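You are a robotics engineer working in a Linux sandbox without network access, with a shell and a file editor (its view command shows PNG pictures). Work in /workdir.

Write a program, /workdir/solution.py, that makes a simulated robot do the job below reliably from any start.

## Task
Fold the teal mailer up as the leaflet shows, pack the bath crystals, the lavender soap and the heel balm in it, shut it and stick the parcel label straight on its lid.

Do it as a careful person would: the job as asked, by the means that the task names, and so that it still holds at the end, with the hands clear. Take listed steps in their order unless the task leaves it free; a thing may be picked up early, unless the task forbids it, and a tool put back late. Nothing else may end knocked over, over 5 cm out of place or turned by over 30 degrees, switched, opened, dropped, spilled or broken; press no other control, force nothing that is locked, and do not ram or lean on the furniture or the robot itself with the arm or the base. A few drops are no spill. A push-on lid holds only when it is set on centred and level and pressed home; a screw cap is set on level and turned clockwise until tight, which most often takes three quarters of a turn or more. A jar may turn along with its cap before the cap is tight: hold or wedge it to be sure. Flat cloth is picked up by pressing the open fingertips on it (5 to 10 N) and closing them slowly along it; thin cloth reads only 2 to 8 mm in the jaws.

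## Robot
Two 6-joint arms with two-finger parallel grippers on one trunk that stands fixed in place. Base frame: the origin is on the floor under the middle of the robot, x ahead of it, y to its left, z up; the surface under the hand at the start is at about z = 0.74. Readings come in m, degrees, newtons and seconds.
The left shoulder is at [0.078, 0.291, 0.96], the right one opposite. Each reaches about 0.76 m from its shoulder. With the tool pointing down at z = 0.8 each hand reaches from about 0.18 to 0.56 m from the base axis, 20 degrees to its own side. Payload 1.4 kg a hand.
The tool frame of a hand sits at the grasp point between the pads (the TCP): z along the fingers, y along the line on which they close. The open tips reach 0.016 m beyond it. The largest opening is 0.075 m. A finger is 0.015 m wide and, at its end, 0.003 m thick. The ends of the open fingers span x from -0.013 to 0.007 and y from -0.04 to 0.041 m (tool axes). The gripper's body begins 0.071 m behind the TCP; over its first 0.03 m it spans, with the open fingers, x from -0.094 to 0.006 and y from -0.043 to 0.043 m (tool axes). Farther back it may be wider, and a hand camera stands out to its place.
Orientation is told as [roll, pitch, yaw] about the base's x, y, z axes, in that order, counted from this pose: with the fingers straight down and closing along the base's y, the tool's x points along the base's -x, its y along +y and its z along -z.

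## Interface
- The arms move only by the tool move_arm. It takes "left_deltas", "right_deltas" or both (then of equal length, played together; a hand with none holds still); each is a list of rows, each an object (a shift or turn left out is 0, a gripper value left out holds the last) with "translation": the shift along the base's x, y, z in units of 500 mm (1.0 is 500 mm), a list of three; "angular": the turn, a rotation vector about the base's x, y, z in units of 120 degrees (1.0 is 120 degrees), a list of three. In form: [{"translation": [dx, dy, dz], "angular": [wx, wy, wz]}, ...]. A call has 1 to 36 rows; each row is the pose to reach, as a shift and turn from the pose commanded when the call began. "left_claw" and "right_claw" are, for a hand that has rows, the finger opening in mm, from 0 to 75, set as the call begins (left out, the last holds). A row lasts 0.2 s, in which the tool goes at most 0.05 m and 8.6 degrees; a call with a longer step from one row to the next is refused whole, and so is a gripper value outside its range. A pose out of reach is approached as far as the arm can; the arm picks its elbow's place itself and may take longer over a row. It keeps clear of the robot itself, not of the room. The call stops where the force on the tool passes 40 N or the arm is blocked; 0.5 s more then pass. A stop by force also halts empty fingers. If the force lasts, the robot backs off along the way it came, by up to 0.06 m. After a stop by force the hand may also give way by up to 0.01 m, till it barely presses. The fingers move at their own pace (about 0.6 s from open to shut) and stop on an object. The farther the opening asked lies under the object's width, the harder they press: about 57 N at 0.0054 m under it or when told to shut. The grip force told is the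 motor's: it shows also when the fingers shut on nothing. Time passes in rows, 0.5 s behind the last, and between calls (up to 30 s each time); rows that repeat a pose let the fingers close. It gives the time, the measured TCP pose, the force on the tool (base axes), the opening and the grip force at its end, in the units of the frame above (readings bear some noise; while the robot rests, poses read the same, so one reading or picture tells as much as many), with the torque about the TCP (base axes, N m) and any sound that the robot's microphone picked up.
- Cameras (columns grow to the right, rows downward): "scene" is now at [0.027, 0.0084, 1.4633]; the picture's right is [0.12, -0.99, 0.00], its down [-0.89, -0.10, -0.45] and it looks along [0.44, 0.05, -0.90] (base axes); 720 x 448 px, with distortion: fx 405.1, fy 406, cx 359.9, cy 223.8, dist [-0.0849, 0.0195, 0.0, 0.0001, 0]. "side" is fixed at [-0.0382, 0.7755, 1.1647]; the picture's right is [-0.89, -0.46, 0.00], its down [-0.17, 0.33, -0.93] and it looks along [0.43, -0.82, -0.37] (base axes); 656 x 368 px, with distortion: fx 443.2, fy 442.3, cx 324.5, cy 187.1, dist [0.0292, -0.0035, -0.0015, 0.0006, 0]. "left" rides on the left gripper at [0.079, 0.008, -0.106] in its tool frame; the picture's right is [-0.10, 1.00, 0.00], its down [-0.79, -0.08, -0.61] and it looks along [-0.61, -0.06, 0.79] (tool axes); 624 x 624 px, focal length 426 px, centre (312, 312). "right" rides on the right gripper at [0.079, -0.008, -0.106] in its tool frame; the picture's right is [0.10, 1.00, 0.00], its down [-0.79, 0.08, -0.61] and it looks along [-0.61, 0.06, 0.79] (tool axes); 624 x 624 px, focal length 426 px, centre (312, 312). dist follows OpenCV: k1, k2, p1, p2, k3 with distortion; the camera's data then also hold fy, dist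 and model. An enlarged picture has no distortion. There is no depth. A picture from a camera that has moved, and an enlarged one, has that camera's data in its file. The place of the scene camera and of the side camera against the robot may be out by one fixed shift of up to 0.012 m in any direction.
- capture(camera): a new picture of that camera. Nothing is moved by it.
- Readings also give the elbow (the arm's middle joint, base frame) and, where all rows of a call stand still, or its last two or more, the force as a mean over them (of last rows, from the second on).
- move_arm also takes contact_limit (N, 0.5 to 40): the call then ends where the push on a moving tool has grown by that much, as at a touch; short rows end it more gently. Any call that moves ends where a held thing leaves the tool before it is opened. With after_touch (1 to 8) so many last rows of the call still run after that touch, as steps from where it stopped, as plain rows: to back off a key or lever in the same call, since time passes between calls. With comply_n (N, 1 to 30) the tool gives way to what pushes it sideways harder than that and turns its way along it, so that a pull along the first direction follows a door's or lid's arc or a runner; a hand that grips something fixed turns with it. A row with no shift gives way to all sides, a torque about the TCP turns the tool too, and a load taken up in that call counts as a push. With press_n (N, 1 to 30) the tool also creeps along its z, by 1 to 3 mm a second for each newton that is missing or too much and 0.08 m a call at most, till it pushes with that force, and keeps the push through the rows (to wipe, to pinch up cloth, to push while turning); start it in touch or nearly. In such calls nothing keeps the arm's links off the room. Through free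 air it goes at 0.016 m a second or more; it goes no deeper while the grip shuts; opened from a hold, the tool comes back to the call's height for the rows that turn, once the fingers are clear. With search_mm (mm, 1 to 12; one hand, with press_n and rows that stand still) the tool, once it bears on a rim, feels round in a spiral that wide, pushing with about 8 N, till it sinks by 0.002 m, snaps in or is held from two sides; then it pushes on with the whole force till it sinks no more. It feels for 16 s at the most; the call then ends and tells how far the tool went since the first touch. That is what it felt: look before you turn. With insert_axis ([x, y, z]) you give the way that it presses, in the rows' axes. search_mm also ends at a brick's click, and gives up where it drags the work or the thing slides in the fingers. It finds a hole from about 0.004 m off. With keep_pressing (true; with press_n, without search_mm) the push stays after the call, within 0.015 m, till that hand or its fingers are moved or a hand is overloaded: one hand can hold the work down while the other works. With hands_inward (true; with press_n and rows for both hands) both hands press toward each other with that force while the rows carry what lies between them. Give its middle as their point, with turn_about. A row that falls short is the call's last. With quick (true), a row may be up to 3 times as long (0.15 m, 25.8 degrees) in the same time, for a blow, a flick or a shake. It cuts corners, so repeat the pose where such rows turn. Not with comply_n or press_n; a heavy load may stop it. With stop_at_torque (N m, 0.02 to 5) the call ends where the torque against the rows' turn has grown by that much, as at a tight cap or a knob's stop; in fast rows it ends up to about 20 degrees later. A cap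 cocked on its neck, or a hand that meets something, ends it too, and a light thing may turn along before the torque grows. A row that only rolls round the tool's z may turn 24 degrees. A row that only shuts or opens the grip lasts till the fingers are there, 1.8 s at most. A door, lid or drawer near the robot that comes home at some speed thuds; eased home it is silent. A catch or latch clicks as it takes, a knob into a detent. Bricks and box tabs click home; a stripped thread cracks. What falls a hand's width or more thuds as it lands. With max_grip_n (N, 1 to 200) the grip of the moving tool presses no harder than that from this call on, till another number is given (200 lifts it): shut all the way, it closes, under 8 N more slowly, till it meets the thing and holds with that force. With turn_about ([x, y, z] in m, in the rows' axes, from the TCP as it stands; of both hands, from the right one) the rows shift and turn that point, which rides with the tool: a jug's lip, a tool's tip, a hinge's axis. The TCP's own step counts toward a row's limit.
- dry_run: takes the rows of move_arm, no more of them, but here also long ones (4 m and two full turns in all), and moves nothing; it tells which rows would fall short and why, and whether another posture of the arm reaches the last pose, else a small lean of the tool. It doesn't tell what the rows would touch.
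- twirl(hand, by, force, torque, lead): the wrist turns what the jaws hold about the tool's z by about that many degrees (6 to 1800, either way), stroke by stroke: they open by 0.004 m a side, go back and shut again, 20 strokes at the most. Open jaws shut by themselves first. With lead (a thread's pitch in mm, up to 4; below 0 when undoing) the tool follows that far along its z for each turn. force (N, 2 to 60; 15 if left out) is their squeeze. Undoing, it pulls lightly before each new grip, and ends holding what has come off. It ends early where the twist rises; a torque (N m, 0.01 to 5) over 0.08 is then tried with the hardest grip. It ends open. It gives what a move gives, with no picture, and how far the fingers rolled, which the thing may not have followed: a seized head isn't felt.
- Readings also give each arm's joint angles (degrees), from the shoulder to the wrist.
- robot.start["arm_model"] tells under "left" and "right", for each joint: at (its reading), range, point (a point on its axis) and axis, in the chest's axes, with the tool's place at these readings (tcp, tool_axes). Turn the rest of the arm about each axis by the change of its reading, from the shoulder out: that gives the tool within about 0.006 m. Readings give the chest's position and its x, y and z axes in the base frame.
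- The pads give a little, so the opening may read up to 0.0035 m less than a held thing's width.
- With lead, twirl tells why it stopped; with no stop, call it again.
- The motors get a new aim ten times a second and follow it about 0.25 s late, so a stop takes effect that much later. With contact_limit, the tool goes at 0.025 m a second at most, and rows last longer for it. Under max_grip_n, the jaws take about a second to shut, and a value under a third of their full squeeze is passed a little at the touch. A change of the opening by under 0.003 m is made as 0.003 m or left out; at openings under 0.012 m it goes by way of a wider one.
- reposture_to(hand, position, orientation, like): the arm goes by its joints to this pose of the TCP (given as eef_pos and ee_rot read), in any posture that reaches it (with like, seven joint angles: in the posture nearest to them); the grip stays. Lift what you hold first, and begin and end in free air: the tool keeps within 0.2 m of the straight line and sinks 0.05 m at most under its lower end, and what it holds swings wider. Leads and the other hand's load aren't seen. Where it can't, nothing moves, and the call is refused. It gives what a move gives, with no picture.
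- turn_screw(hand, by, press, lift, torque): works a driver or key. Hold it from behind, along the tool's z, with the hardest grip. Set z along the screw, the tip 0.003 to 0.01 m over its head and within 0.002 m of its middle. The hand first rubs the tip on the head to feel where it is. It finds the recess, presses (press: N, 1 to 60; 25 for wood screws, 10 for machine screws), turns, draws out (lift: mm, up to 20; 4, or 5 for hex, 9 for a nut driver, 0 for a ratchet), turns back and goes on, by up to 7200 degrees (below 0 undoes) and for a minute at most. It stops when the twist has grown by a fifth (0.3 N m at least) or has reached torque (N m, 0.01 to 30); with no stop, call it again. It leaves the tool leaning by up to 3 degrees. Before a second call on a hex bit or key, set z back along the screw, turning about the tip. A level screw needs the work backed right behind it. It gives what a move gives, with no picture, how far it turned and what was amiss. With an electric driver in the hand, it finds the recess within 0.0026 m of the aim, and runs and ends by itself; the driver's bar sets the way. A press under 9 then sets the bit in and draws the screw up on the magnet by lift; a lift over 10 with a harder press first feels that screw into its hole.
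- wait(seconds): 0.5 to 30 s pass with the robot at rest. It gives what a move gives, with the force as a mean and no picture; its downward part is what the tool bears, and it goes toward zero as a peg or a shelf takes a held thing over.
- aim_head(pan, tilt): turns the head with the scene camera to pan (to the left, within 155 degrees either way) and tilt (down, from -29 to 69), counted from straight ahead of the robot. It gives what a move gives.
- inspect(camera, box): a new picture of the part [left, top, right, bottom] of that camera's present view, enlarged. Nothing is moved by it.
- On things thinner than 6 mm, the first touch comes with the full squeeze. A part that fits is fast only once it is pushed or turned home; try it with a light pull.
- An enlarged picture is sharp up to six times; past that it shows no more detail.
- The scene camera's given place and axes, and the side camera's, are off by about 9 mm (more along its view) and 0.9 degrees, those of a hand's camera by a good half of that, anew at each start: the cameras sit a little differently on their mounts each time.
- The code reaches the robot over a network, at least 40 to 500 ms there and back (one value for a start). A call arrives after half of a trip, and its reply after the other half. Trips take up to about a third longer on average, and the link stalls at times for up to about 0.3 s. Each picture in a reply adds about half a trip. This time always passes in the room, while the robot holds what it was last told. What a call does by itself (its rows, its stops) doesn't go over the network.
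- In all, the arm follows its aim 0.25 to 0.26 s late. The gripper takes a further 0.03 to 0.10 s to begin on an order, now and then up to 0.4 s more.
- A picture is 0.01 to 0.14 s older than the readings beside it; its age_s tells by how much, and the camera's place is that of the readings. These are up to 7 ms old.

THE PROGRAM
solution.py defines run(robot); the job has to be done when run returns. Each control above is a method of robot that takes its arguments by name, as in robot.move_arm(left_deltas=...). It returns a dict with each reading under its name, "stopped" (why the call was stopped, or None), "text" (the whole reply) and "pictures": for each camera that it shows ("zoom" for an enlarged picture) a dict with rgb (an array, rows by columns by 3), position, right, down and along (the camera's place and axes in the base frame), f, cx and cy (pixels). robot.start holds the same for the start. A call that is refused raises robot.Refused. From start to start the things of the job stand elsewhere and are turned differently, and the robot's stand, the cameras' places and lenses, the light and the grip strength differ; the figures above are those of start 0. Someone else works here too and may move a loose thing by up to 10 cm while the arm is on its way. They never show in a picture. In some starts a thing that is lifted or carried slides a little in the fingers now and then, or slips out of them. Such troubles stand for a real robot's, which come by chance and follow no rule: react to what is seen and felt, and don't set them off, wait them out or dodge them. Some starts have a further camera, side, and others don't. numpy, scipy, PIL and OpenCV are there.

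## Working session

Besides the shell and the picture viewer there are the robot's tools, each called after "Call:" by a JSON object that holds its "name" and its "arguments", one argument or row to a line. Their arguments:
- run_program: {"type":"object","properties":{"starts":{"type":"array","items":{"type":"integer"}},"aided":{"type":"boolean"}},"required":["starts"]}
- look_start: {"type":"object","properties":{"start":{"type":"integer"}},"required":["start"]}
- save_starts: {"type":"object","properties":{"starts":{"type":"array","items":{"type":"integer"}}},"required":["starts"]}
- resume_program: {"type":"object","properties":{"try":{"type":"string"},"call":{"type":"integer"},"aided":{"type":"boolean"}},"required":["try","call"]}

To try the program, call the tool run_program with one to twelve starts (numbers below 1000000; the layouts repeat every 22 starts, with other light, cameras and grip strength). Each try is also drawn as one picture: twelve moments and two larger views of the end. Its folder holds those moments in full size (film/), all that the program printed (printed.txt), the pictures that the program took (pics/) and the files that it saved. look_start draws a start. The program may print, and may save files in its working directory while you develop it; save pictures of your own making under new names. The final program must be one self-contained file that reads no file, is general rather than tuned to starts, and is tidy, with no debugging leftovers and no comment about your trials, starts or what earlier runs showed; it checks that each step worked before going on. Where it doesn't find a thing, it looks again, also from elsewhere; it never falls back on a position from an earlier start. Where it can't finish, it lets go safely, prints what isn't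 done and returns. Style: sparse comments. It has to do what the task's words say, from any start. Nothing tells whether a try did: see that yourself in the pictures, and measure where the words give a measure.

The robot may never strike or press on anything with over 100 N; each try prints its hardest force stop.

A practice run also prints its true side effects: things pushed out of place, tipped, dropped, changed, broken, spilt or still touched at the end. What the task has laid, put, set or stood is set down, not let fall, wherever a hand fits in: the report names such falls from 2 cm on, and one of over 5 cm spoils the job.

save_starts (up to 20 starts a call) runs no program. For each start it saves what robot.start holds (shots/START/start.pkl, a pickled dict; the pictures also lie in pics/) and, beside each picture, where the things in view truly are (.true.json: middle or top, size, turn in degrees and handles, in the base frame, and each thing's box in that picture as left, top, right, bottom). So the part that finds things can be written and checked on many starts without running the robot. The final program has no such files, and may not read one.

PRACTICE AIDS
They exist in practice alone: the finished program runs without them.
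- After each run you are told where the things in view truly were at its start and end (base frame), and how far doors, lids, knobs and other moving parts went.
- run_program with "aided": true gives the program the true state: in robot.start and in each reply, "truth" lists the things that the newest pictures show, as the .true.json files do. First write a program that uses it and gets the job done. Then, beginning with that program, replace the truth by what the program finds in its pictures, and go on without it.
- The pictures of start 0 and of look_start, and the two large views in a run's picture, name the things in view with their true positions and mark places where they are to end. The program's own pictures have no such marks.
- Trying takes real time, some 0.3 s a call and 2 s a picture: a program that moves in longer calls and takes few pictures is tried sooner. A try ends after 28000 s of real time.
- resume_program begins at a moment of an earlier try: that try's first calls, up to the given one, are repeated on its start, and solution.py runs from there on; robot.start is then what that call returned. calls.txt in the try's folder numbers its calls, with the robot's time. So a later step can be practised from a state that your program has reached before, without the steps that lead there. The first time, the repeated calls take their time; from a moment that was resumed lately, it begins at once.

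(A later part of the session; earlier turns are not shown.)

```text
truly, parts that move: teal mailer left inner wall turns from 90 (shut) to 0 (open) degrees: 0 at the start, 0 to 110.4 on the way, 90.9 at the end; teal mailer left wall top turns from 90 (shut) to 0 (open) degrees: 0 at the start, 0 to 97.7 on the way, 88.5 at the end; teal mailer left outer wall turns from 90 (shut) to 0 (open) degrees: -0 at the start, -0.1 to 90.4 on the way, 89.6 at the end; teal mailer left front ear turns from 90 (shut) to 0 (open) degrees: -0 at the start, -19.5 to 151 on the way, 89.5 at the end; teal mailer front wall turns from 90 (shut) to 0 (open) degrees: 0 at the start, 0 to 143.3 on the way, 89.4 at the end; teal mailer left back ear turns from 90 (shut) to 0 (open) degrees: 0 at the start, 0 to 154.4 on the way, 89.5 at the end; teal mailer right front ear turns from 90 (shut) to 0 (open) degrees: -0 at the start, -19.5 to 150.6 on the way, 89.5 at the end; teal mailer left lid wing turns from 90 (shut) to 0 (open) degrees: 0 at the start, 0 to 155.2 on the way, 92.8 at the end

start 203: the program ran to its end; ended at 1767 s after 857 calls; force stops 0; side effects: none; picture: runs/101_start203/film.png
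truly, at the start (base frame, m): teal mailer middle [0.426, 0.035, 0.741], turned -93.0 degrees; bath crystals middle [0.585, 0.248, 0.748], turned -57.0 degrees; teal mailer inside top [0.43, 0.035, 0.743], turned -93.0 degrees; lavender soap middle [0.321, 0.247, 0.748], turned 111.0 degrees; heel balm middle [0.381, -0.253, 0.748], turned -150.0 degrees; parcel label middle [0.454, -0.388, 0.815], turned -111.0 degrees; teal mailer left front ear middle [0.343, 0.16, 0.741], turned to -0.0 degrees (shut 90.0, open 0.0); teal mailer left outer wall middle [0.432, 0.165, 0.741], turned to -0.0 degrees (shut 90.0, open 0.0); teal mailer left wall top middle [0.434, 0.2, 0.741], turned to 0.0 degrees (shut 90.0, open 0.0); teal mailer left inner wall middle [0.435, 0.234, 0.741], turned to 0.0 degrees (shut 90.0, open 0.0); teal mailer front wall middle [0.336, 0.039, 0.741], turned to 0.0 degrees (shut 90.0, open 0.0); teal mailer left back ear middle [0.521, 0.151, 0.741], turned to 0.0 degrees (shut 90.0, open 0.0); teal mailer right front ear middle [0.331, -0.082, 0.741], turned to -0.0 degrees (shut 90.0, open 0.0); teal mailer back wall middle [0.516, 0.03, 0.741], turned to -0.0 degrees (shut 90.0, open 0.0); teal mailer right inner wall middle [0.416, -0.164, 0.741], turned to 0.0 degrees (shut 90.0, open 0.0); teal mailer right wall top middle [0.417, -0.13, 0.741], turned to 0.0 degrees (shut 90.0, open 0.0)
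truly, at the end (base frame, m): teal mailer middle [0.392, 0.003, 0.741], turned -89.0 degrees; bath crystals middle [0.393, 0.037, 0.751], turned 0.0 degrees; teal mailer inside top [0.396, 0.003, 0.743], turned -89.0 degrees; lavender soap middle [0.392, -0.03, 0.751], turned -180.0 degrees; heel balm middle [0.396, 0.031, 0.767], turned -179.0 degrees; parcel label middle [0.392, -0.015, 0.804], turned -89.0 degrees; label feeder middle [0.485, -0.4, 0.777], turned -111.0 degrees; teal mailer right wall top middle [0.393, -0.092, 0.805], turned to 90.0 degrees (shut 90.0, open 0.0); teal mailer left wall top middle [0.391, 0.098, 0.805], turned to 88.6 degrees (shut 90.0, open 0.0); teal mailer right front ear middle [0.36, -0.092, 0.772], turned to 89.5 degrees (shut 90.0, open 0.0); teal mailer left front ear middle [0.358, 0.098, 0.772], turned to 89.5 degrees (shut 90.0, open 0.0); teal mailer right outer wall middle [0.393, -0.095, 0.773], turned to 89.6 degrees (shut 90.0, open 0.0); teal mailer left outer wall middle [0.391, 0.102, 0.773], turned to 89.6 degrees (shut 90.0, open 0.0); teal mailer right inner wall middle [0.393, -0.088, 0.774], turned to 89.4 degrees (shut 90.0, open 0.0); teal mailer right lid wing middle [0.393, -0.083, 0.779], turned to 93.4 degrees (shut 90.0, open 0.0); teal mailer left inner wall middle [0.391, 0.094, 0.774], turned to 90.7 degrees (shut 90.0, open 0.0)
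truly, parts that move: teal mailer left front ear turns from 90 (shut) to 0 (open) degrees: -0 at the start, -20.8 to 151 on the way, 89.5 at the end; teal mailer left outer wall turns from 90 (shut) to 0 (open) degrees: -0 at the start, -0.1 to 90.4 on the way, 89.6 at the end; teal mailer left wall top turns from 90 (shut) to 0 (open) degrees: 0 at the start, 0 to 98.5 on the way, 88.6 at the end; teal mailer left inner wall turns from 90 (shut) to 0 (open) degrees: 0 at the start, 0 to 109.3 on the way, 90.7 at the end; teal mailer front wall turns from 90 (shut) to 0 (open) degrees: 0 at the start, 0 to 143.8 on the way, 89.4 at the end; teal mailer left back ear turns from 90 (shut) to 0 (open) degrees: 0 at the start, 0 to 157.3 on the way, 89.5 at the end; teal mailer right front ear turns from 90 (shut) to 0 (open) degrees: -0 at the start, -20.8 to 151.5 on the way, 89.5 at the end; teal mailer back wall turns from 90 (shut) to 0 (open) degrees: -0 at the start, -0 to 91.2 on the way, 90.8 at the end

start 204: the program ran to its end; ended at 1298 s after 679 calls; force stops 0; side effects: none; picture: runs/101_start204/film.png
truly, at the start (base frame, m): teal mailer middle [0.402, 0.114, 0.741], turned -119.0 degrees; bath crystals middle [0.573, 0.451, 0.748], turned -167.0 degrees; teal mailer inside top [0.406, 0.112, 0.743], turned -119.0 degrees; lavender soap middle [0.671, 0.297, 0.748], turned 116.0 degrees; heel balm middle [0.565, -0.141, 0.748], turned -167.0 degrees; parcel label middle [0.571, -0.278, 0.815], turned -122.0 degrees; teal mailer left front ear middle [0.382, 0.263, 0.741], turned to -0.0 degrees (shut 90.0, open 0.0); teal mailer front wall middle [0.323, 0.158, 0.741], turned to 0.0 degrees (shut 90.0, open 0.0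); teal mailer left outer wall middle [0.465, 0.228, 0.741], turned to -0.0 degrees (shut 90.0, open 0.0); teal mailer left wall top middle [0.481, 0.259, 0.741], turned to 0.0 degrees (shut 90.0, open 0.0); teal mailer left inner wall middle [0.498, 0.289, 0.741], turned to 0.0 degrees (shut 90.0, open 0.0); teal mailer right front ear middle [0.266, 0.051, 0.741], turned to -0.0 degrees (shut 90.0, open 0.0); teal mailer left back ear middle [0.539, 0.178, 0.741], turned to 0.0 degrees (shut 90.0, open 0.0); teal mailer back wall middle [0.482, 0.071, 0.741], turned to -0.0 degrees (shut 90.0, open 0.0); teal mailer right outer wall middle [0.34, 0.0, 0.741], turned to -0.0 degrees (shut 90.0, open 0.0); teal mailer right wall top middle [0.323, -0.03, 0.741], turned to 0.0 degrees (shut 90.0, open 0.0)
truly, at the end (base frame, m): teal mailer middle [0.397, -0.004, 0.741], turned -91.0 degrees; bath crystals middle [0.395, 0.03, 0.751], turned 179.0 degrees; teal mailer inside top [0.401, -0.004, 0.743], turned -91.0 degrees; lavender soap middle [0.375, 0.154, 0.748], turned 173.0 degrees; heel balm middle [0.426, -0.392, 0.748], turned 166.0 degrees; parcel label middle [0.571, -0.278, 0.815], turned -122.0 degrees; teal mailer right lid wing middle [0.455, -0.115, 0.863], turned to 0.9 degrees (shut 90.0, open 0.0); teal mailer left lid wing middle [0.457, 0.106, 0.863], turned to 1.2 degrees (shut 90.0, open 0.0); teal mailer right wall top middle [0.396, -0.099, 0.804], turned to 90.6 degrees (shut 90.0, open 0.0); teal mailer left wall top middle [0.398, 0.091, 0.805], turned to 88.6 degrees (shut 90.0, open 0.0); teal mailer right front ear middle [0.363, -0.098, 0.772], turned to 89.5 degrees (shut 90.0, open 0.0); teal mailer left front ear middle [0.365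, 0.092, 0.772], turned to 89.5 degrees (shut 90.0, open 0.0); teal mailer right outer wall middle [0.396, -0.102, 0.773], turned to 89.6 degrees (shut 90.0, open 0.0); teal mailer left outer wall middle [0.398, 0.095, 0.773], turned to 89.6 degrees (shut 90.0, open 0.0); label feeder middle [0.599, -0.295, 0.777], turned -122.0 degrees; teal mailer right inner wall middle [0.396, -0.095, 0.773], turned to 88.8 degrees (shut 90.0, open 0.0)
truly, parts that move: teal mailer left front ear turns from 90 (shut) to 0 (open) degrees: -0 at the start, -23.2 to 151.6 on the way, 89.5 at the end; teal mailer front wall turns from 90 (shut) to 0 (open) degrees: 0 at the start, 0 to 144.7 on the way, 89.4 at the end; teal mailer left outer wall turns from 90 (shut) to 0 (open) degrees: -0 at the start, -0.1 to 90.4 on the way, 89.6 at the end; teal mailer left wall top turns from 90 (shut) to 0 (open) degrees: 0 at the start, 0 to 99 on the way, 88.6 at the end; teal mailer left inner wall turns from 90 (shut) to 0 (open) degrees: 0 at the start, 0 to 110.1 on the way, 90.7 at the end; teal mailer right front ear turns from 90 (shut) to 0 (open) degrees: -0 at the start, -23.2 to 151.6 on the way, 89.5 at the end; teal mailer left back ear turns from 90 (shut) to 0 (open) degrees: 0 at the start, 0 to 162.2 on the way, 89.5 at the end; teal mailer back wall turns from 90 (shut) to 0 (open) degrees: -0 at the start, -0.1 to 90.2 on the way, 89.4 at the end
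Stopped: the lavender soap is not in the mailer. Not done: pack the cartons, shut the lid, stick the label on.

start 205: the program ran to its end; ended at 1710 s after 827 calls; force stops 0; side effects: none; picture: runs/101_start205/film.png
truly, at the start (base frame, m): teal mailer middle [0.43, 0.1, 0.741], turned -117.0 degrees; bath crystals middle [0.449, 0.386, 0.748], turned 62.0 degrees; teal mailer inside top [0.434, 0.098, 0.743], turned -117.0 degrees; lavender soap middle [0.645, 0.344, 0.748], turned -28.0 degrees; heel balm middle [0.379, -0.383, 0.748], turned -79.0 degrees; parcel label middle [0.536, -0.32, 0.815], turned -86.0 degrees; teal mailer left front ear middle [0.405, 0.248, 0.741], turned to -0.0 degrees (shut 90.0, open 0.0); label feeder middle [0.569, -0.318, 0.777], turned -86.0 degrees; teal mailer left inner wall middle [0.52, 0.278, 0.741], turned to 0.0 degrees (shut 90.0, open 0.0); teal mailer left wall top middle [0.504, 0.247, 0.741], turned to 0.0 degrees (shut 90.0, open 0.0); teal mailer front wall middle [0.35, 0.141, 0.741], turned to 0.0 degrees (shut 90.0, open 0.0); teal mailer left outer wall middle [0.489, 0.216, 0.741], turned to -0.0 degrees (shut 90.0, open 0.0); teal mailer right inner wall middle [0.341, -0.078, 0.741], turned to 0.0 degrees (shut 90.0, open 0.0)
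truly, at the end (base frame, m): teal mailer middle [0.401, -0.01, 0.741], turned -90.0 degrees; bath crystals middle [0.402, 0.023, 0.751], turned -1.0 degrees; teal mailer inside top [0.405, -0.01, 0.743], turned -90.0 degrees; lavender soap middle [0.404, -0.044, 0.751], turned -1.0 degrees; heel balm middle [0.402, 0.02, 0.767], turned 1.0 degrees; parcel label middle [0.403, -0.022, 0.805], turned -89.0 degrees; label feeder middle [0.569, -0.318, 0.777], turned -86.0 degrees; teal mailer right wall top middle [0.402, -0.105, 0.805], turned to 89.4 degrees (shut 90.0, open 0.0); teal mailer right front ear middle [0.369, -0.105, 0.772], turned to 89.5 degrees (shut 90.0, open 0.0); teal mailer left wall top middle [0.4, 0.085, 0.805], turned to 88.6 degrees (shut 90.0, open 0.0); teal mailer right outer wall middle [0.402, -0.108, 0.773], turned to 89.6 degrees (shut 90.0, open 0.0); teal mailer left front ear middle [0.367, 0.085, 0.772], turned to 89.5 degrees (shut 90.0, open 0.0); teal mailer right inner wall middle [0.402, -0.101, 0.774], turned to 90.0 degrees (shut 90.0, open 0.0); teal mailer right lid wing middle [0.403, -0.097, 0.779], turned to 89.3 degrees (shut 90.0, open 0.0); teal mailer left outer wall middle [0.4, 0.089, 0.773], turned to 89.6 degrees (shut 90.0, open 0.0); teal mailer left inner wall middle [0.4, 0.082, 0.774], turned to 90.8 degrees (shut 90.0, open 0.0)
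truly, parts that move: teal mailer left front ear turns from 90 (shut) to 0 (open) degrees: -0 at the start, -21.3 to 151.6 on the way, 89.5 at the end; teal mailer left inner wall turns from 90 (shut) to 0 (open) degrees: 0 at the start, 0 to 109.4 on the way, 90.8 at the end; teal mailer left wall top turns from 90 (shut) to 0 (open) degrees: 0 at the start, 0 to 98.7 on the way, 88.6 at the end; teal mailer front wall turns from 90 (shut) to 0 (open) degrees: 0 at the start, 0 to 144 on the way, 89.4 at the end; teal mailer left outer wall turns from 90 (shut) to 0 (open) degrees: -0 at the start, -0.1 to 90.4 on the way, 89.6 at the end; teal mailer right inner wall turns from 90 (shut) to 0 (open) degrees: 0 at the start, 0 to 107.8 on the way, 90 at the end; teal mailer left back ear turns from 90 (shut) to 0 (open) degrees: 0 at the start, 0 to 156.4 on the way, 89.5 at the end; teal mailer right front ear turns from 90 (shut) to 0 (open) degrees: -0 at the start, -21.3 to 151.6 on the way, 89.5 at the end

start 206: the program ran to its end; ended at 1778 s after 880 calls; force stops 0; side effects: none; picture: runs/101_start206/film.png
truly, at the start (base frame, m): teal mailer middle [0.362, 0.006, 0.741], turned -74.0 degrees; bath crystals middle [0.54, 0.295, 0.748], turned -168.0 degrees; teal mailer inside top [0.366, 0.007, 0.743], turned -74.0 degrees; lavender soap middle [0.41, 0.428, 0.748], turned 11.0 degrees; heel balm middle [0.413, -0.345, 0.748], turned 74.0 degrees; parcel label middle [0.529, -0.183, 0.815], turned -119.0 degrees; teal mailer left outer wall middle [0.326, 0.131, 0.741], turned to -0.0 degrees (shut 90.0, open 0.0); teal mailer left wall top middle [0.316, 0.164, 0.741], turned to 0.0 degrees (shut 90.0, open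 0.0); teal mailer right front ear middle [0.31, -0.136, 0.741], turned to -0.0 degrees (shut 90.0, open 0.0); teal mailer left front ear middle [0.242, 0.097, 0.741], turned to -0.0 degrees (shut 90.0, open 0.0); teal mailer left inner wall middle [0.306, 0.197, 0.741], turned to 0.0 degrees (shut 90.0, open 0.0); teal mailer front wall middle [0.275, -0.019, 0.741], turned to 0.0 degrees (shut 90.0, open 0.0); teal mailer right outer wall middle [0.398, -0.119, 0.741], turned to -0.0 degrees (shut 90.0, open 0.0); teal mailer right wall top middle [0.408, -0.153, 0.741], turned to 0.0 degrees (shut 90.0, open 0.0); teal mailer left back ear middle [0.414, 0.147, 0.741], turned to 0.0 degrees (shut 90.0, open 0.0); teal mailer right inner wall middle [0.418, -0.185, 0.741], turned to 0.0 degrees (shut 90.0, open 0.0)
truly, at the end (base frame, m): teal mailer middle [0.379, 0.003, 0.741], turned -89.0 degrees; bath crystals middle [0.383, 0.037, 0.751], turned -179.0 degrees; teal mailer inside top [0.383, 0.003, 0.743], turned -89.0 degrees; lavender soap middle [0.383, -0.03, 0.751], turned 2.0 degrees; heel balm middle [0.381, 0.031, 0.767], turned 1.0 degrees; parcel label middle [0.385, -0.011, 0.804], turned -88.0 degrees; teal mailer right wall top middle [0.381, -0.092, 0.805], turned to 90.1 degrees (shut 90.0, open 0.0); teal mailer left wall top middle [0.377, 0.099, 0.805], turned to 85.3 degrees (shut 90.0, open 0.0); teal mailer right front ear middle [0.348, -0.093, 0.772], turned to 89.5 degrees (shut 90.0, open 0.0); teal mailer right outer wall middle [0.382, -0.095, 0.773], turned to 89.6 degrees (shut 90.0, open 0.0); teal mailer left front ear middle [0.344, 0.098, 0.772], turned to 89.5 degrees (shut 90.0, open 0.0); teal mailer left outer wall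 middle [0.377, 0.102, 0.773], turned to 89.6 degrees (shut 90.0, open 0.0); teal mailer right inner wall middle [0.381, -0.088, 0.773], turned to 89.2 degrees (shut 90.0, open 0.0); teal mailer right lid wing middle [0.382, -0.083, 0.779], turned to 92.0 degrees (shut 90.0, open 0.0); teal mailer left inner wall middle [0.377, 0.095, 0.774], turned to 94.0 degrees (shut 90.0, open 0.0); teal mailer left lid wing middle [0.378, 0.091, 0.779], turned to 89.1 degrees (shut 90.0, open 0.0)
truly, parts that move: teal mailer left outer wall turns from 90 (shut) to 0 (open) degrees: -0 at the start, -0.1 to 90.4 on the way, 89.6 at the end; teal mailer left wall top turns from 90 (shut) to 0 (open) degrees: 0 at the start, -0.1 to 88.4 on the way, 85.3 at the end; teal mailer right front ear turns from 90 (shut) to 0 (open) degrees: -0 at the start, -11.5 to 151.4 on the way, 89.5 at the end; teal mailer left front ear turns from 90 (shut) to 0 (open) degrees: -0 at the start, -11.5 to 150.9 on the way, 89.5 at the end; teal mailer left inner wall turns from 90 (shut) to 0 (open) degrees: 0 at the start, 0 to 111.2 on the way, 94 at the end; teal mailer front wall turns from 90 (shut) to 0 (open) degrees: 0 at the start, 0 to 140.4 on the way, 89.4 at the end; teal mailer right outer wall turns from 90 (shut) to 0 (open) degrees: -0 at the start, -0.1 to 90.4 on the way, 89.6 at the end; teal mailer right wall top turns from 90 (shut) to 0 (open) degrees: 0 at the start, 0 to 99.2 on the way, 90.1 at the end

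start 207: the program ran to its end; ended at 1922 s after 1005 calls; force stops 0; side effects: none; picture: runs/101_start207/film.png
truly, at the start (base frame, m): teal mailer middle [0.392, 0.098, 0.741], turned -94.0 degrees; bath crystals middle [0.552, 0.483, 0.748], turned 148.0 degrees; teal mailer inside top [0.396, 0.098, 0.743], turned -94.0 degrees; lavender soap middle [0.58, 0.33, 0.748], turned 148.0 degrees; heel balm middle [0.462, -0.228, 0.748], turned -18.0 degrees; parcel label middle [0.587, -0.288, 0.815], turned -50.0 degrees; teal mailer left inner wall middle [0.404, 0.297, 0.741], turned to 0.0 degrees (shut 90.0, open 0.0); teal mailer left front ear middle [0.31, 0.224, 0.741], turned to -0.0 degrees (shut 90.0, open 0.0); teal mailer left wall top middle [0.402, 0.262, 0.741], turned to 0.0 degrees (shut 90.0, open 0.0); teal mailer right inner wall middle [0.379, -0.101, 0.741], turned to 0.0 degrees (shut 90.0, open 0.0); label feeder middle [0.612, -0.267, 0.777], turned -50.0 degrees; teal mailer left outer wall middle [0.4, 0.228, 0.741], turned to -0.0 degrees (shut 90.0, open 0.0); teal mailer right wall top middle [0.382, -0.067, 0.741], turned to 0.0 degrees (shut 90.0, open 0.0)
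truly, at the end (base frame, m): teal mailer middle [0.376, -0.012, 0.741], turned -88.0 degrees; bath crystals middle [0.375, 0.023, 0.751], turned -180.0 degrees; teal mailer inside top [0.38, -0.012, 0.743], turned -88.0 degrees; lavender soap middle [0.379, -0.043, 0.751], turned -178.0 degrees; heel balm middle [0.381, 0.016, 0.767], turned 0.0 degrees; parcel label middle [0.38, -0.035, 0.805], turned -89.0 degrees; teal mailer left wall top middle [0.373, 0.083, 0.805], turned to 83.5 degrees (shut 90.0, open 0.0); teal mailer right wall top middle [0.379, -0.108, 0.805], turned to 88.9 degrees (shut 90.0, open 0.0); teal mailer left front ear middle [0.34, 0.082, 0.772], turned to 89.5 degrees (shut 90.0, open 0.0); teal mailer left outer wall middle [0.373, 0.086, 0.773], turned to 89.6 degrees (shut 90.0, open 0.0); teal mailer right front ear middle [0.346, -0.108, 0.772], turned to 89.5 degrees (shut 90.0, open 0.0); teal mailer left inner wall middle [0.373, 0.079, 0.774], turned to 95.8 degrees (shut 90.0, open 0.0); teal mailer left lid wing middle [0.374, 0.075, 0.779], turned to 89.1 degrees (shut 90.0, open 0.0); teal mailer right outer wall middle [0.379, -0.111, 0.773], turned to 89.6 degrees (shut 90.0, open 0.0); teal mailer left back ear middle [0.406, 0.084, 0.771], turned to 89.5 degrees (shut 90.0, open 0.0); teal mailer right inner wall middle [0.378, -0.104, 0.774], turned to 90.5 degrees (shut 90.0, open 0.0)
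truly, parts that move: teal mailer left inner wall turns from 90 (shut) to 0 (open) degrees: 0 at the start, 0 to 128 on the way, 95.8 at the end; teal mailer left front ear turns from 90 (shut) to 0 (open) degrees: -0 at the start, -30.5 to 151.4 on the way, 89.5 at the end; teal mailer left wall top turns from 90 (shut) to 0 (open) degrees: 0 at the start, 0 to 89.6 on the way, 83.5 at the end; teal mailer right inner wall turns from 90 (shut) to 0 (open) degrees: 0 at the start, 0 to 108.5 on the way, 90.5 at the end; teal mailer left outer wall turns from 90 (shut) to 0 (open) degrees: -0 at the start, -0.1 to 90.6 on the way, 89.6 at the end; teal mailer right wall top turns from 90 (shut) to 0 (open) degrees: 0 at the start, -0.1 to 99.4 on the way, 88.9 at the end; teal mailer left back ear turns from 90 (shut) to 0 (open) degrees: 0 at the start, 0 to 161.9 on the way, 89.5 at the end; teal mailer front wall turns from 90 (shut) to 0 (open) degrees: 0 at the start, 0 to 147.6 on the way, 89.5 at the end

start 208: the program ran to its end; ended at 1889 s after 871 calls; force stops 0; side effects: none; picture: runs/101_start208/film.png
truly, at the start (base frame, m): teal mailer middle [0.444, 0.052, 0.741], turned -88.0 degrees; bath crystals middle [0.583, 0.31, 0.748], turned 137.0 degrees; teal mailer inside top [0.448, 0.053, 0.743], turned -88.0 degrees; lavender soap middle [0.416, 0.357, 0.748], turned 74.0 degrees; heel balm middle [0.434, -0.247, 0.748], turned -126.0 degrees; parcel label middle [0.551, -0.366, 0.815], turned -120.0 degrees; teal mailer left front ear middle [0.351, 0.171, 0.741], turned to -0.0 degrees (shut 90.0, open 0.0); teal mailer front wall middle [0.354, 0.049, 0.741], turned to 0.0 degrees (shut 90.0, open 0.0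); teal mailer left outer wall middle [0.44, 0.182, 0.741], turned to -0.0 degrees (shut 90.0, open 0.0); teal mailer left wall top middle [0.438, 0.217, 0.741], turned to 0.0 degrees (shut 90.0, open 0.0); teal mailer left inner wall middle [0.437, 0.251, 0.741], turned to 0.0 degrees (shut 90.0, open 0.0); teal mailer right front ear middle [0.359, -0.072, 0.741], turned to -0.0 degrees (shut 90.0, open 0.0); teal mailer left back ear middle [0.529, 0.177, 0.741], turned to 0.0 degrees (shut 90.0, open 0.0); label feeder middle [0.579, -0.382, 0.777], turned -120.0 degrees; teal mailer back wall middle [0.535, 0.055, 0.741], turned to -0.0 degrees (shut 90.0, open 0.0); teal mailer right outer wall middle [0.448, -0.078, 0.741], turned to -0.0 degrees (shut 90.0, open 0.0)
truly, at the end (base frame, m): teal mailer middle [0.388, -0.004, 0.741], turned -90.0 degrees; bath crystals middle [0.392, 0.032, 0.751], turned 180.0 degrees; teal mailer inside top [0.392, -0.004, 0.743], turned -90.0 degrees; lavender soap middle [0.391, -0.036, 0.751], turned -1.0 degrees; heel balm middle [0.392, 0.027, 0.767], turned -180.0 degrees; parcel label middle [0.388, -0.025, 0.804], turned -90.0 degrees; label feeder middle [0.579, -0.382, 0.777], turned -120.0 degrees; teal mailer right wall top middle [0.388, -0.099, 0.805], turned to 89.2 degrees (shut 90.0, open 0.0); teal mailer right front ear middle [0.354, -0.099, 0.772], turned to 89.5 degrees (shut 90.0, open 0.0); teal mailer right outer wall middle [0.387, -0.102, 0.773], turned to 89.6 degrees (shut 90.0, open 0.0); teal mailer left wall top middle [0.388, 0.092, 0.805], turned to 88.0 degrees (shut 90.0, open 0.0); teal mailer right inner wall middle [0.388, -0.095, 0.774], turned to 90.1 degrees (shut 90.0, open 0.0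); teal mailer right lid wing middle [0.388, -0.091, 0.779], turned to 89.5 degrees (shut 90.0, open 0.0); teal mailer left front ear middle [0.355, 0.092, 0.772], turned to 89.5 degrees (shut 90.0, open 0.0); teal mailer right back ear middle [0.42, -0.099, 0.771], turned to 89.5 degrees (shut 90.0, open 0.0); teal mailer left outer wall middle [0.388, 0.095, 0.773], turned to 89.6 degrees (shut 90.0, open 0.0)
truly, parts that move: teal mailer left front ear turns from 90 (shut) to 0 (open) degrees: -0 at the start, -24.7 to 150.7 on the way, 89.5 at the end; teal mailer front wall turns from 90 (shut) to 0 (open) degrees: 0 at the start, 0 to 145.3 on the way, 89.4 at the end; teal mailer left outer wall turns from 90 (shut) to 0 (open) degrees: -0 at the start, -0.1 to 90.4 on the way, 89.6 at the end; teal mailer left wall top turns from 90 (shut) to 0 (open) degrees: 0 at the start, 0 to 98.4 on the way, 88 at the end; teal mailer left inner wall turns from 90 (shut) to 0 (open) degrees: 0 at the start, 0 to 109.9 on the way, 91.4 at the end; teal mailer right front ear turns from 90 (shut) to 0 (open) degrees: -0 at the start, -24.7 to 151.3 on the way, 89.5 at the end; teal mailer left back ear turns from 90 (shut) to 0 (open) degrees: 0 at the start, 0 to 158.6 on the way, 89.5 at the end; teal mailer back wall turns from 90 (shut) to 0 (open) degrees: -0 at the start, -0.1 to 91.2 on the way, 90.8 at the end

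start 209: the program ran to its end; ended at 1789 s after 778 calls; force stops 0; side effects: none; picture: runs/101_start209/film.png
truly, at the start (base frame, m): teal mailer middle [0.405, -0.035, 0.741], turned -113.0 degrees; bath crystals middle [0.538, 0.255, 0.748], turned -107.0 degrees; teal mailer inside top [0.409, -0.037, 0.743], turned -113.0 degrees; lavender soap middle [0.568, 0.365, 0.748], turned 87.0 degrees; heel balm middle [0.463, -0.506, 0.748], turned 0.0 degrees; parcel label middle [0.649, -0.329, 0.815], turned -84.0 degrees; teal mailer right wall top middle [0.342, -0.187, 0.741], turned to 0.0 degrees (shut 90.0, open 0.0); teal mailer right inner wall middle [0.328, -0.219, 0.741], turned to 0.0 degrees (shut 90.0, open 0.0); teal mailer right outer wall middle [0.355, -0.155, 0.741], turned to -0.0 degrees (shut 90.0, open 0.0); teal mailer right back ear middle [0.441, -0.182, 0.741], turned to 0.0 degrees (shut 90.0, open 0.0); teal mailer right front ear middle [0.276, -0.113, 0.741], turned to -0.0 degrees (shut 90.0, open 0.0); teal mailer right lid wing middle [0.529, -0.207, 0.741], turned to 0.0 degrees (shut 90.0, open 0.0); teal mailer back wall middle [0.489, -0.07, 0.741], turned to -0.0 degrees (shut 90.0, open 0.0); teal mailer front wall middle [0.322, -0.001, 0.741], turned to 0.0 degrees (shut 90.0, open 0.0); teal mailer lid middle [0.571, -0.105, 0.741], turned to -0.0 degrees (shut 90.0, open 0.0); teal mailer left outer wall middle [0.455, 0.085, 0.741], turned to -0.0 degrees (shut 90.0, open 0.0)
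truly, at the end (base frame, m): teal mailer middle [0.382, -0.002, 0.741], turned -90.0 degrees; bath crystals middle [0.385, 0.034, 0.751], turned 179.0 degrees; teal mailer inside top [0.386, -0.002, 0.743], turned -90.0 degrees; lavender soap middle [0.384, -0.035, 0.751], turned -1.0 degrees; heel balm middle [0.382, 0.027, 0.767], turned -1.0 degrees; parcel label middle [0.389, -0.02, 0.804], turned -90.0 degrees; teal mailer right wall top middle [0.381, -0.097, 0.805], turned to 89.0 degrees (shut 90.0, open 0.0); teal mailer right front ear middle [0.348, -0.097, 0.772], turned to 89.5 degrees (shut 90.0, open 0.0); teal mailer left wall top middle [0.382, 0.094, 0.805], turned to 87.8 degrees (shut 90.0, open 0.0); teal mailer right outer wall middle [0.381, -0.1, 0.773], turned to 89.6 degrees (shut 90.0, open 0.0); teal mailer left front ear middle [0.349, 0.094, 0.772], turned to 89.5 degrees (shut 90.0, open 0.0); teal mailer right inner wall middle [0.381, -0.093, 0.774], turned to 90.4 degrees (shut 90.0, open 0.0); teal mailer right lid wing middle [0.382, -0.088, 0.779], turned to 91.3 degrees (shut 90.0, open 0.0); teal mailer left outer wall middle [0.382, 0.097, 0.773], turned to 89.6 degrees (shut 90.0, open 0.0); teal mailer left inner wall middle [0.382, 0.09, 0.774], turned to 91.6 degrees (shut 90.0, open 0.0); teal mailer right back ear middle [0.414, -0.097, 0.771], turned to 89.5 degrees (shut 90.0, open 0.0)
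truly, parts that move: teal mailer right wall top turns from 90 (shut) to 0 (open) degrees: 0 at the start, 0 to 99.3 on the way, 89 at the end; teal mailer right inner wall turns from 90 (shut) to 0 (open) degrees: 0 at the start, 0 to 110.3 on the way, 90.4 at the end; teal mailer right outer wall turns from 90 (shut) to 0 (open) degrees: -0 at the start, -0.1 to 90.4 on the way, 89.6 at the end; teal mailer right back ear turns from 90 (shut) to 0 (open) degrees: 0 at the start, 0 to 159.8 on the way, 89.5 at the end; teal mailer right front ear turns from 90 (shut) to 0 (open) degrees: -0 at the start, -25.6 to 152 on the way, 89.5 at the end; teal mailer right lid wing turns from 90 (shut) to 0 (open) degrees: 0 at the start, 0 to 152.8 on the way, 91.3 at the end; teal mailer back wall turns from 90 (shut) to 0 (open) degrees: -0 at the start, -0 to 91.2 on the way, 90.8 at the end; teal mailer front wall turns from 90 (shut) to 0 (open) degrees: 0 at the start, 0 to 145.6 on the way, 89.4 at the end

start 210: the program ran to its end; ended at 1982 s after 847 calls; force stops 0; side effects: none; picture: runs/101_start210/film.png
truly, at the start (base frame, m): teal mailer middle [0.425, 0.105, 0.741], turned -120.0 degrees; bath crystals middle [0.507, 0.407, 0.748], turned -57.0 degrees; teal mailer inside top [0.428, 0.103, 0.743], turned -120.0 degrees; lavender soap middle [0.335, 0.398, 0.748], turned -18.0 degrees; heel balm middle [0.342, -0.211, 0.748], turned -136.0 degrees; parcel label middle [0.487, -0.25, 0.815], turned -57.0 degrees; teal mailer right inner wall middle [0.325, -0.068, 0.741], turned to 0.0 degrees (shut 90.0, open 0.0); teal mailer right wall top middle [0.342, -0.038, 0.741], turned to 0.0 degrees (shut 90.0, open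 0.0); teal mailer right front ear middle [0.287, 0.044, 0.741], turned to -0.0 degrees (shut 90.0, open 0.0); teal mailer right outer wall middle [0.36, -0.008, 0.741], turned to -0.0 degrees (shut 90.0, open 0.0); teal mailer left front ear middle [0.408, 0.254, 0.741], turned to -0.0 degrees (shut 90.0, open 0.0); teal mailer front wall middle [0.346, 0.15, 0.741], turned to 0.0 degrees (shut 90.0, open 0.0); teal mailer right back ear middle [0.441, -0.045, 0.741], turned to 0.0 degrees (shut 90.0, open 0.0); teal mailer left outer wall middle [0.489, 0.217, 0.741], turned to -0.0 degrees (shut 90.0, open 0.0); teal mailer left wall top middle [0.507, 0.248, 0.741], turned to 0.0 degrees (shut 90.0, open 0.0); teal mailer left inner wall middle [0.524, 0.277, 0.741], turned to 0.0 degrees (shut 90.0, open 0.0)
truly, at the end (base frame, m): teal mailer middle [0.381, -0.005, 0.741], turned -91.0 degrees; bath crystals middle [0.382, 0.028, 0.751], turned 0.0 degrees; teal mailer inside top [0.385, -0.005, 0.743], turned -91.0 degrees; lavender soap middle [0.382, -0.04, 0.751], turned -1.0 degrees; heel balm middle [0.382, 0.023, 0.767], turned -180.0 degrees; parcel label middle [0.381, -0.018, 0.804], turned -89.0 degrees; label feeder middle [0.515, -0.232, 0.777], turned -57.0 degrees; teal mailer right wall top middle [0.38, -0.1, 0.805], turned to 89.4 degrees (shut 90.0, open 0.0); teal mailer right front ear middle [0.347, -0.1, 0.772], turned to 89.5 degrees (shut 90.0, open 0.0); teal mailer right outer wall middle [0.38, -0.104, 0.773], turned to 89.6 degrees (shut 90.0, open 0.0); teal mailer left wall top middle [0.382, 0.09, 0.805], turned to 86.9 degrees (shut 90.0, open 0.0); teal mailer right inner wall middle [0.38, -0.096, 0.774], turned to 89.9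 degrees (shut 90.0, open 0.0); teal mailer right lid wing middle [0.381, -0.091, 0.779], turned to 92.7 degrees (shut 90.0, open 0.0); teal mailer left front ear middle [0.349, 0.09, 0.772], turned to 89.5 degrees (shut 90.0, open 0.0); teal mailer left outer wall middle [0.382, 0.093, 0.773], turned to 89.6 degrees (shut 90.0, open 0.0); teal mailer right back ear middle [0.412, -0.101, 0.771], turned to 89.5 degrees (shut 90.0, open 0.0)
truly, parts that move: teal mailer right inner wall turns from 90 (shut) to 0 (open) degrees: 0 at the start, 0 to 111 on the way, 89.9 at the end; teal mailer right wall top turns from 90 (shut) to 0 (open) degrees: 0 at the start, 0 to 99.2 on the way, 89.4 at the end; teal mailer right front ear turns from 90 (shut) to 0 (open) degrees: -0 at the start, -14.6 to 152.5 on the way, 89.5 at the end; teal mailer right outer wall turns from 90 (shut) to 0 (open) degrees: -0 at the start, -0.1 to 90.4 on the way, 89.6 at the end; teal mailer left front ear turns from 90 (shut) to 0 (open) degrees: -0 at the start, -14.6 to 151.7 on the way, 89.5 at the end; teal mailer front wall turns from 90 (shut) to 0 (open) degrees: 0 at the start, 0 to 141.9 on the way, 89.4 at the end; teal mailer right back ear turns from 90 (shut) to 0 (open) degrees: 0 at the start, 0 to 156.6 on the way, 89.5 at the end; teal mailer left outer wall turns from 90 (shut) to 0 (open) degrees: -0 at the start, -0.1 to 90.4 on the way, 89.6 at the end

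start 211: the program ran to its end; ended at 1737 s after 902 calls; force stops 0; side effects: none; picture: runs/101_start211/film.png
truly, at the start (base frame, m): teal mailer middle [0.404, -0.062, 0.741], turned -84.0 degrees; bath crystals middle [0.575, 0.251, 0.748], turned -56.0 degrees; teal mailer inside top [0.408, -0.061, 0.743], turned -84.0 degrees; lavender soap middle [0.444, 0.21, 0.748], turned -40.0 degrees; heel balm middle [0.333, -0.357, 0.748], turned -93.0 degrees; parcel label middle [0.56, -0.291, 0.815], turned -108.0 degrees; teal mailer right front ear middle [0.329, -0.192, 0.741], turned to -0.0 degrees (shut 90.0, open 0.0); teal mailer right wall top middle [0.422, -0.226, 0.741], turned to 0.0 degrees (shut 90.0, open 0.0); teal mailer right outer wall middle [0.419, -0.191, 0.741], turned to -0.0 degrees (shut 90.0, open 0.0); teal mailer right inner wall middle [0.426, -0.26, 0.741], turned to 0.0 degrees (shut 90.0, open 0.0); teal mailer front wall middle [0.314, -0.072, 0.741], turned to 0.0 degrees (shut 90.0, open 0.0); teal mailer right back ear middle [0.506, -0.172, 0.741], turned to 0.0 degrees (shut 90.0, open 0.0); teal mailer back wall middle [0.494, -0.052, 0.741], turned to -0.0 degrees (shut 90.0, open 0.0); label feeder middle [0.592, -0.301, 0.777], turned -108.0 degrees; teal mailer left front ear middle [0.302, 0.049, 0.741], turned to -0.0 degrees (shut 90.0, open 0.0); teal mailer right lid wing middle [0.595, -0.151, 0.741], turned to 0.0 degrees (shut 90.0, open 0.0)
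truly, at the end (base frame, m): teal mailer middle [0.404, -0.011, 0.741], turned -90.0 degrees; bath crystals middle [0.408, 0.022, 0.751], turned -1.0 degrees; teal mailer inside top [0.408, -0.011, 0.743], turned -90.0 degrees; lavender soap middle [0.408, -0.046, 0.751], turned -1.0 degrees; heel balm middle [0.403, 0.017, 0.767], turned 0.0 degrees; parcel label middle [0.409, -0.026, 0.805], turned -89.0 degrees; teal mailer right wall top middle [0.404, -0.106, 0.805], turned to 89.3 degrees (shut 90.0, open 0.0); teal mailer right front ear middle [0.37, -0.106, 0.772], turned to 89.5 degrees (shut 90.0, open 0.0); label feeder middle [0.592, -0.301, 0.777], turned -108.0 degrees; teal mailer left wall top middle [0.404, 0.084, 0.805], turned to 88.3 degrees (shut 90.0, open 0.0); teal mailer right outer wall middle [0.404, -0.11, 0.773], turned to 89.6 degrees (shut 90.0, open 0.0); teal mailer left front ear middle [0.371, 0.084, 0.772], turned to 89.5 degrees (shut 90.0, open 0.0); teal mailer right inner wall middle [0.404, -0.103, 0.774], turned to 90.0 degrees (shut 90.0, open 0.0); teal mailer right lid wing middle [0.405, -0.098, 0.779], turned to 90.3 degrees (shut 90.0, open 0.0); teal mailer left outer wall middle [0.404, 0.087, 0.773], turned to 89.6 degrees (shut 90.0, open 0.0); teal mailer right back ear middle [0.436, -0.106, 0.771], turned to 89.5 degrees (shut 90.0, open 0.0)
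truly, parts that move: teal mailer right front ear turns from 90 (shut) to 0 (open) degrees: -0 at the start, -24.4 to 152.1 on the way, 89.5 at the end; teal mailer right wall top turns from 90 (shut) to 0 (open) degrees: 0 at the start, 0 to 99.2 on the way, 89.3 at the end; teal mailer right outer wall turns from 90 (shut) to 0 (open) degrees: -0 at the start, -0.1 to 90.4 on the way, 89.6 at the end; teal mailer right inner wall turns from 90 (shut) to 0 (open) degrees: 0 at the start, 0 to 107.7 on the way, 90 at the end; teal mailer front wall turns from 90 (shut) to 0 (open) degrees: 0 at the start, 0 to 145.1 on the way, 89.4 at the end; teal mailer right back ear turns from 90 (shut) to 0 (open) degrees: 0 at the start, 0 to 159.6 on the way, 89.5 at the end; teal mailer back wall turns from 90 (shut) to 0 (open) degrees: -0 at the start, -0 to 91.2 on the way, 90.8 at the end; teal mailer left front ear turns from 90 (shut) to 0 (open) degrees: -0 at the start, -24.4 to 152.1 on the way, 89.5 at the end
```

```bash
cd /workdir; ls runs/101_start204/pics | tail -42 | grep png | tr '\n' ' '; awk '$1>=555' runs/101_start204/calls.txt | awk '{printf "%s:%s ",$1,substr($4,1,3)}'
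```

```text
679_scene.png 682_scene.png 685_scene.png 686_left.png 687_right.png 690_scene.png 691_zoom.png 694_scene.png 697_scene.png 700_scene.png 701_left.png 702_right.png 705_scene.png 706_zoom.png 709_scene.png 712_scene.png 715_scene.png 716_left.png 717_right.png 720_scene.png 721_zoom.png 555:mov 556:mov 557:mov 558:mov 559:cap 560:ins 561:ins 562:mov 563:mov 564:mov 565:cap 566:mov 567:mov 568:mov 569:mov 570:mov 571:mov 572:mov 573:mov 574:mov 575:mov 576:mov 577:mov 578:mov 579:mov 580:mov 581:mov 582:cap 583:ins 584:ins 585:ins 586:ins 587:mov 588:mov 589:mov 590:mov 591:mov 592:mov 593:mov 594:mov 595:mov 596:mov 597:mov 598:mov 599:cap 600:ins 601:ins 602:mov 603:mov 604:cap 605:mov 606:mov 607:mov 608:mov 609:mov 610:mov 611:mov 612:mov 613:mov 614:cap 615:ins 616:ins 617:mov 618:mov 619:cap 620:mov 621:mov 622:mov 623:mov 624:mov 625:mov 626:mov 627:mov 628:mov 629:mov 630:mov 631:mov 632:mov 633:cap 634:ins 635:aim 636:wai 637:cap 638:aim 639:wai 640:cap 641:aim 642:wai 643:cap 644:cap 645:cap 646:aim 647:wai 648:cap 649:ins 650:aim 651:wai 652:cap 653:aim 654:wai 655:cap 656:aim 657:wai 658:cap 659:cap 660:cap 661:aim 662:wai 663:cap 664:ins 665:aim 666:wai 667:cap 668:aim 669:wai 670:cap 671:aim 672:wai 673:cap 674:cap 675:cap 676:aim 677:wai 678:cap 679:ins 
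```

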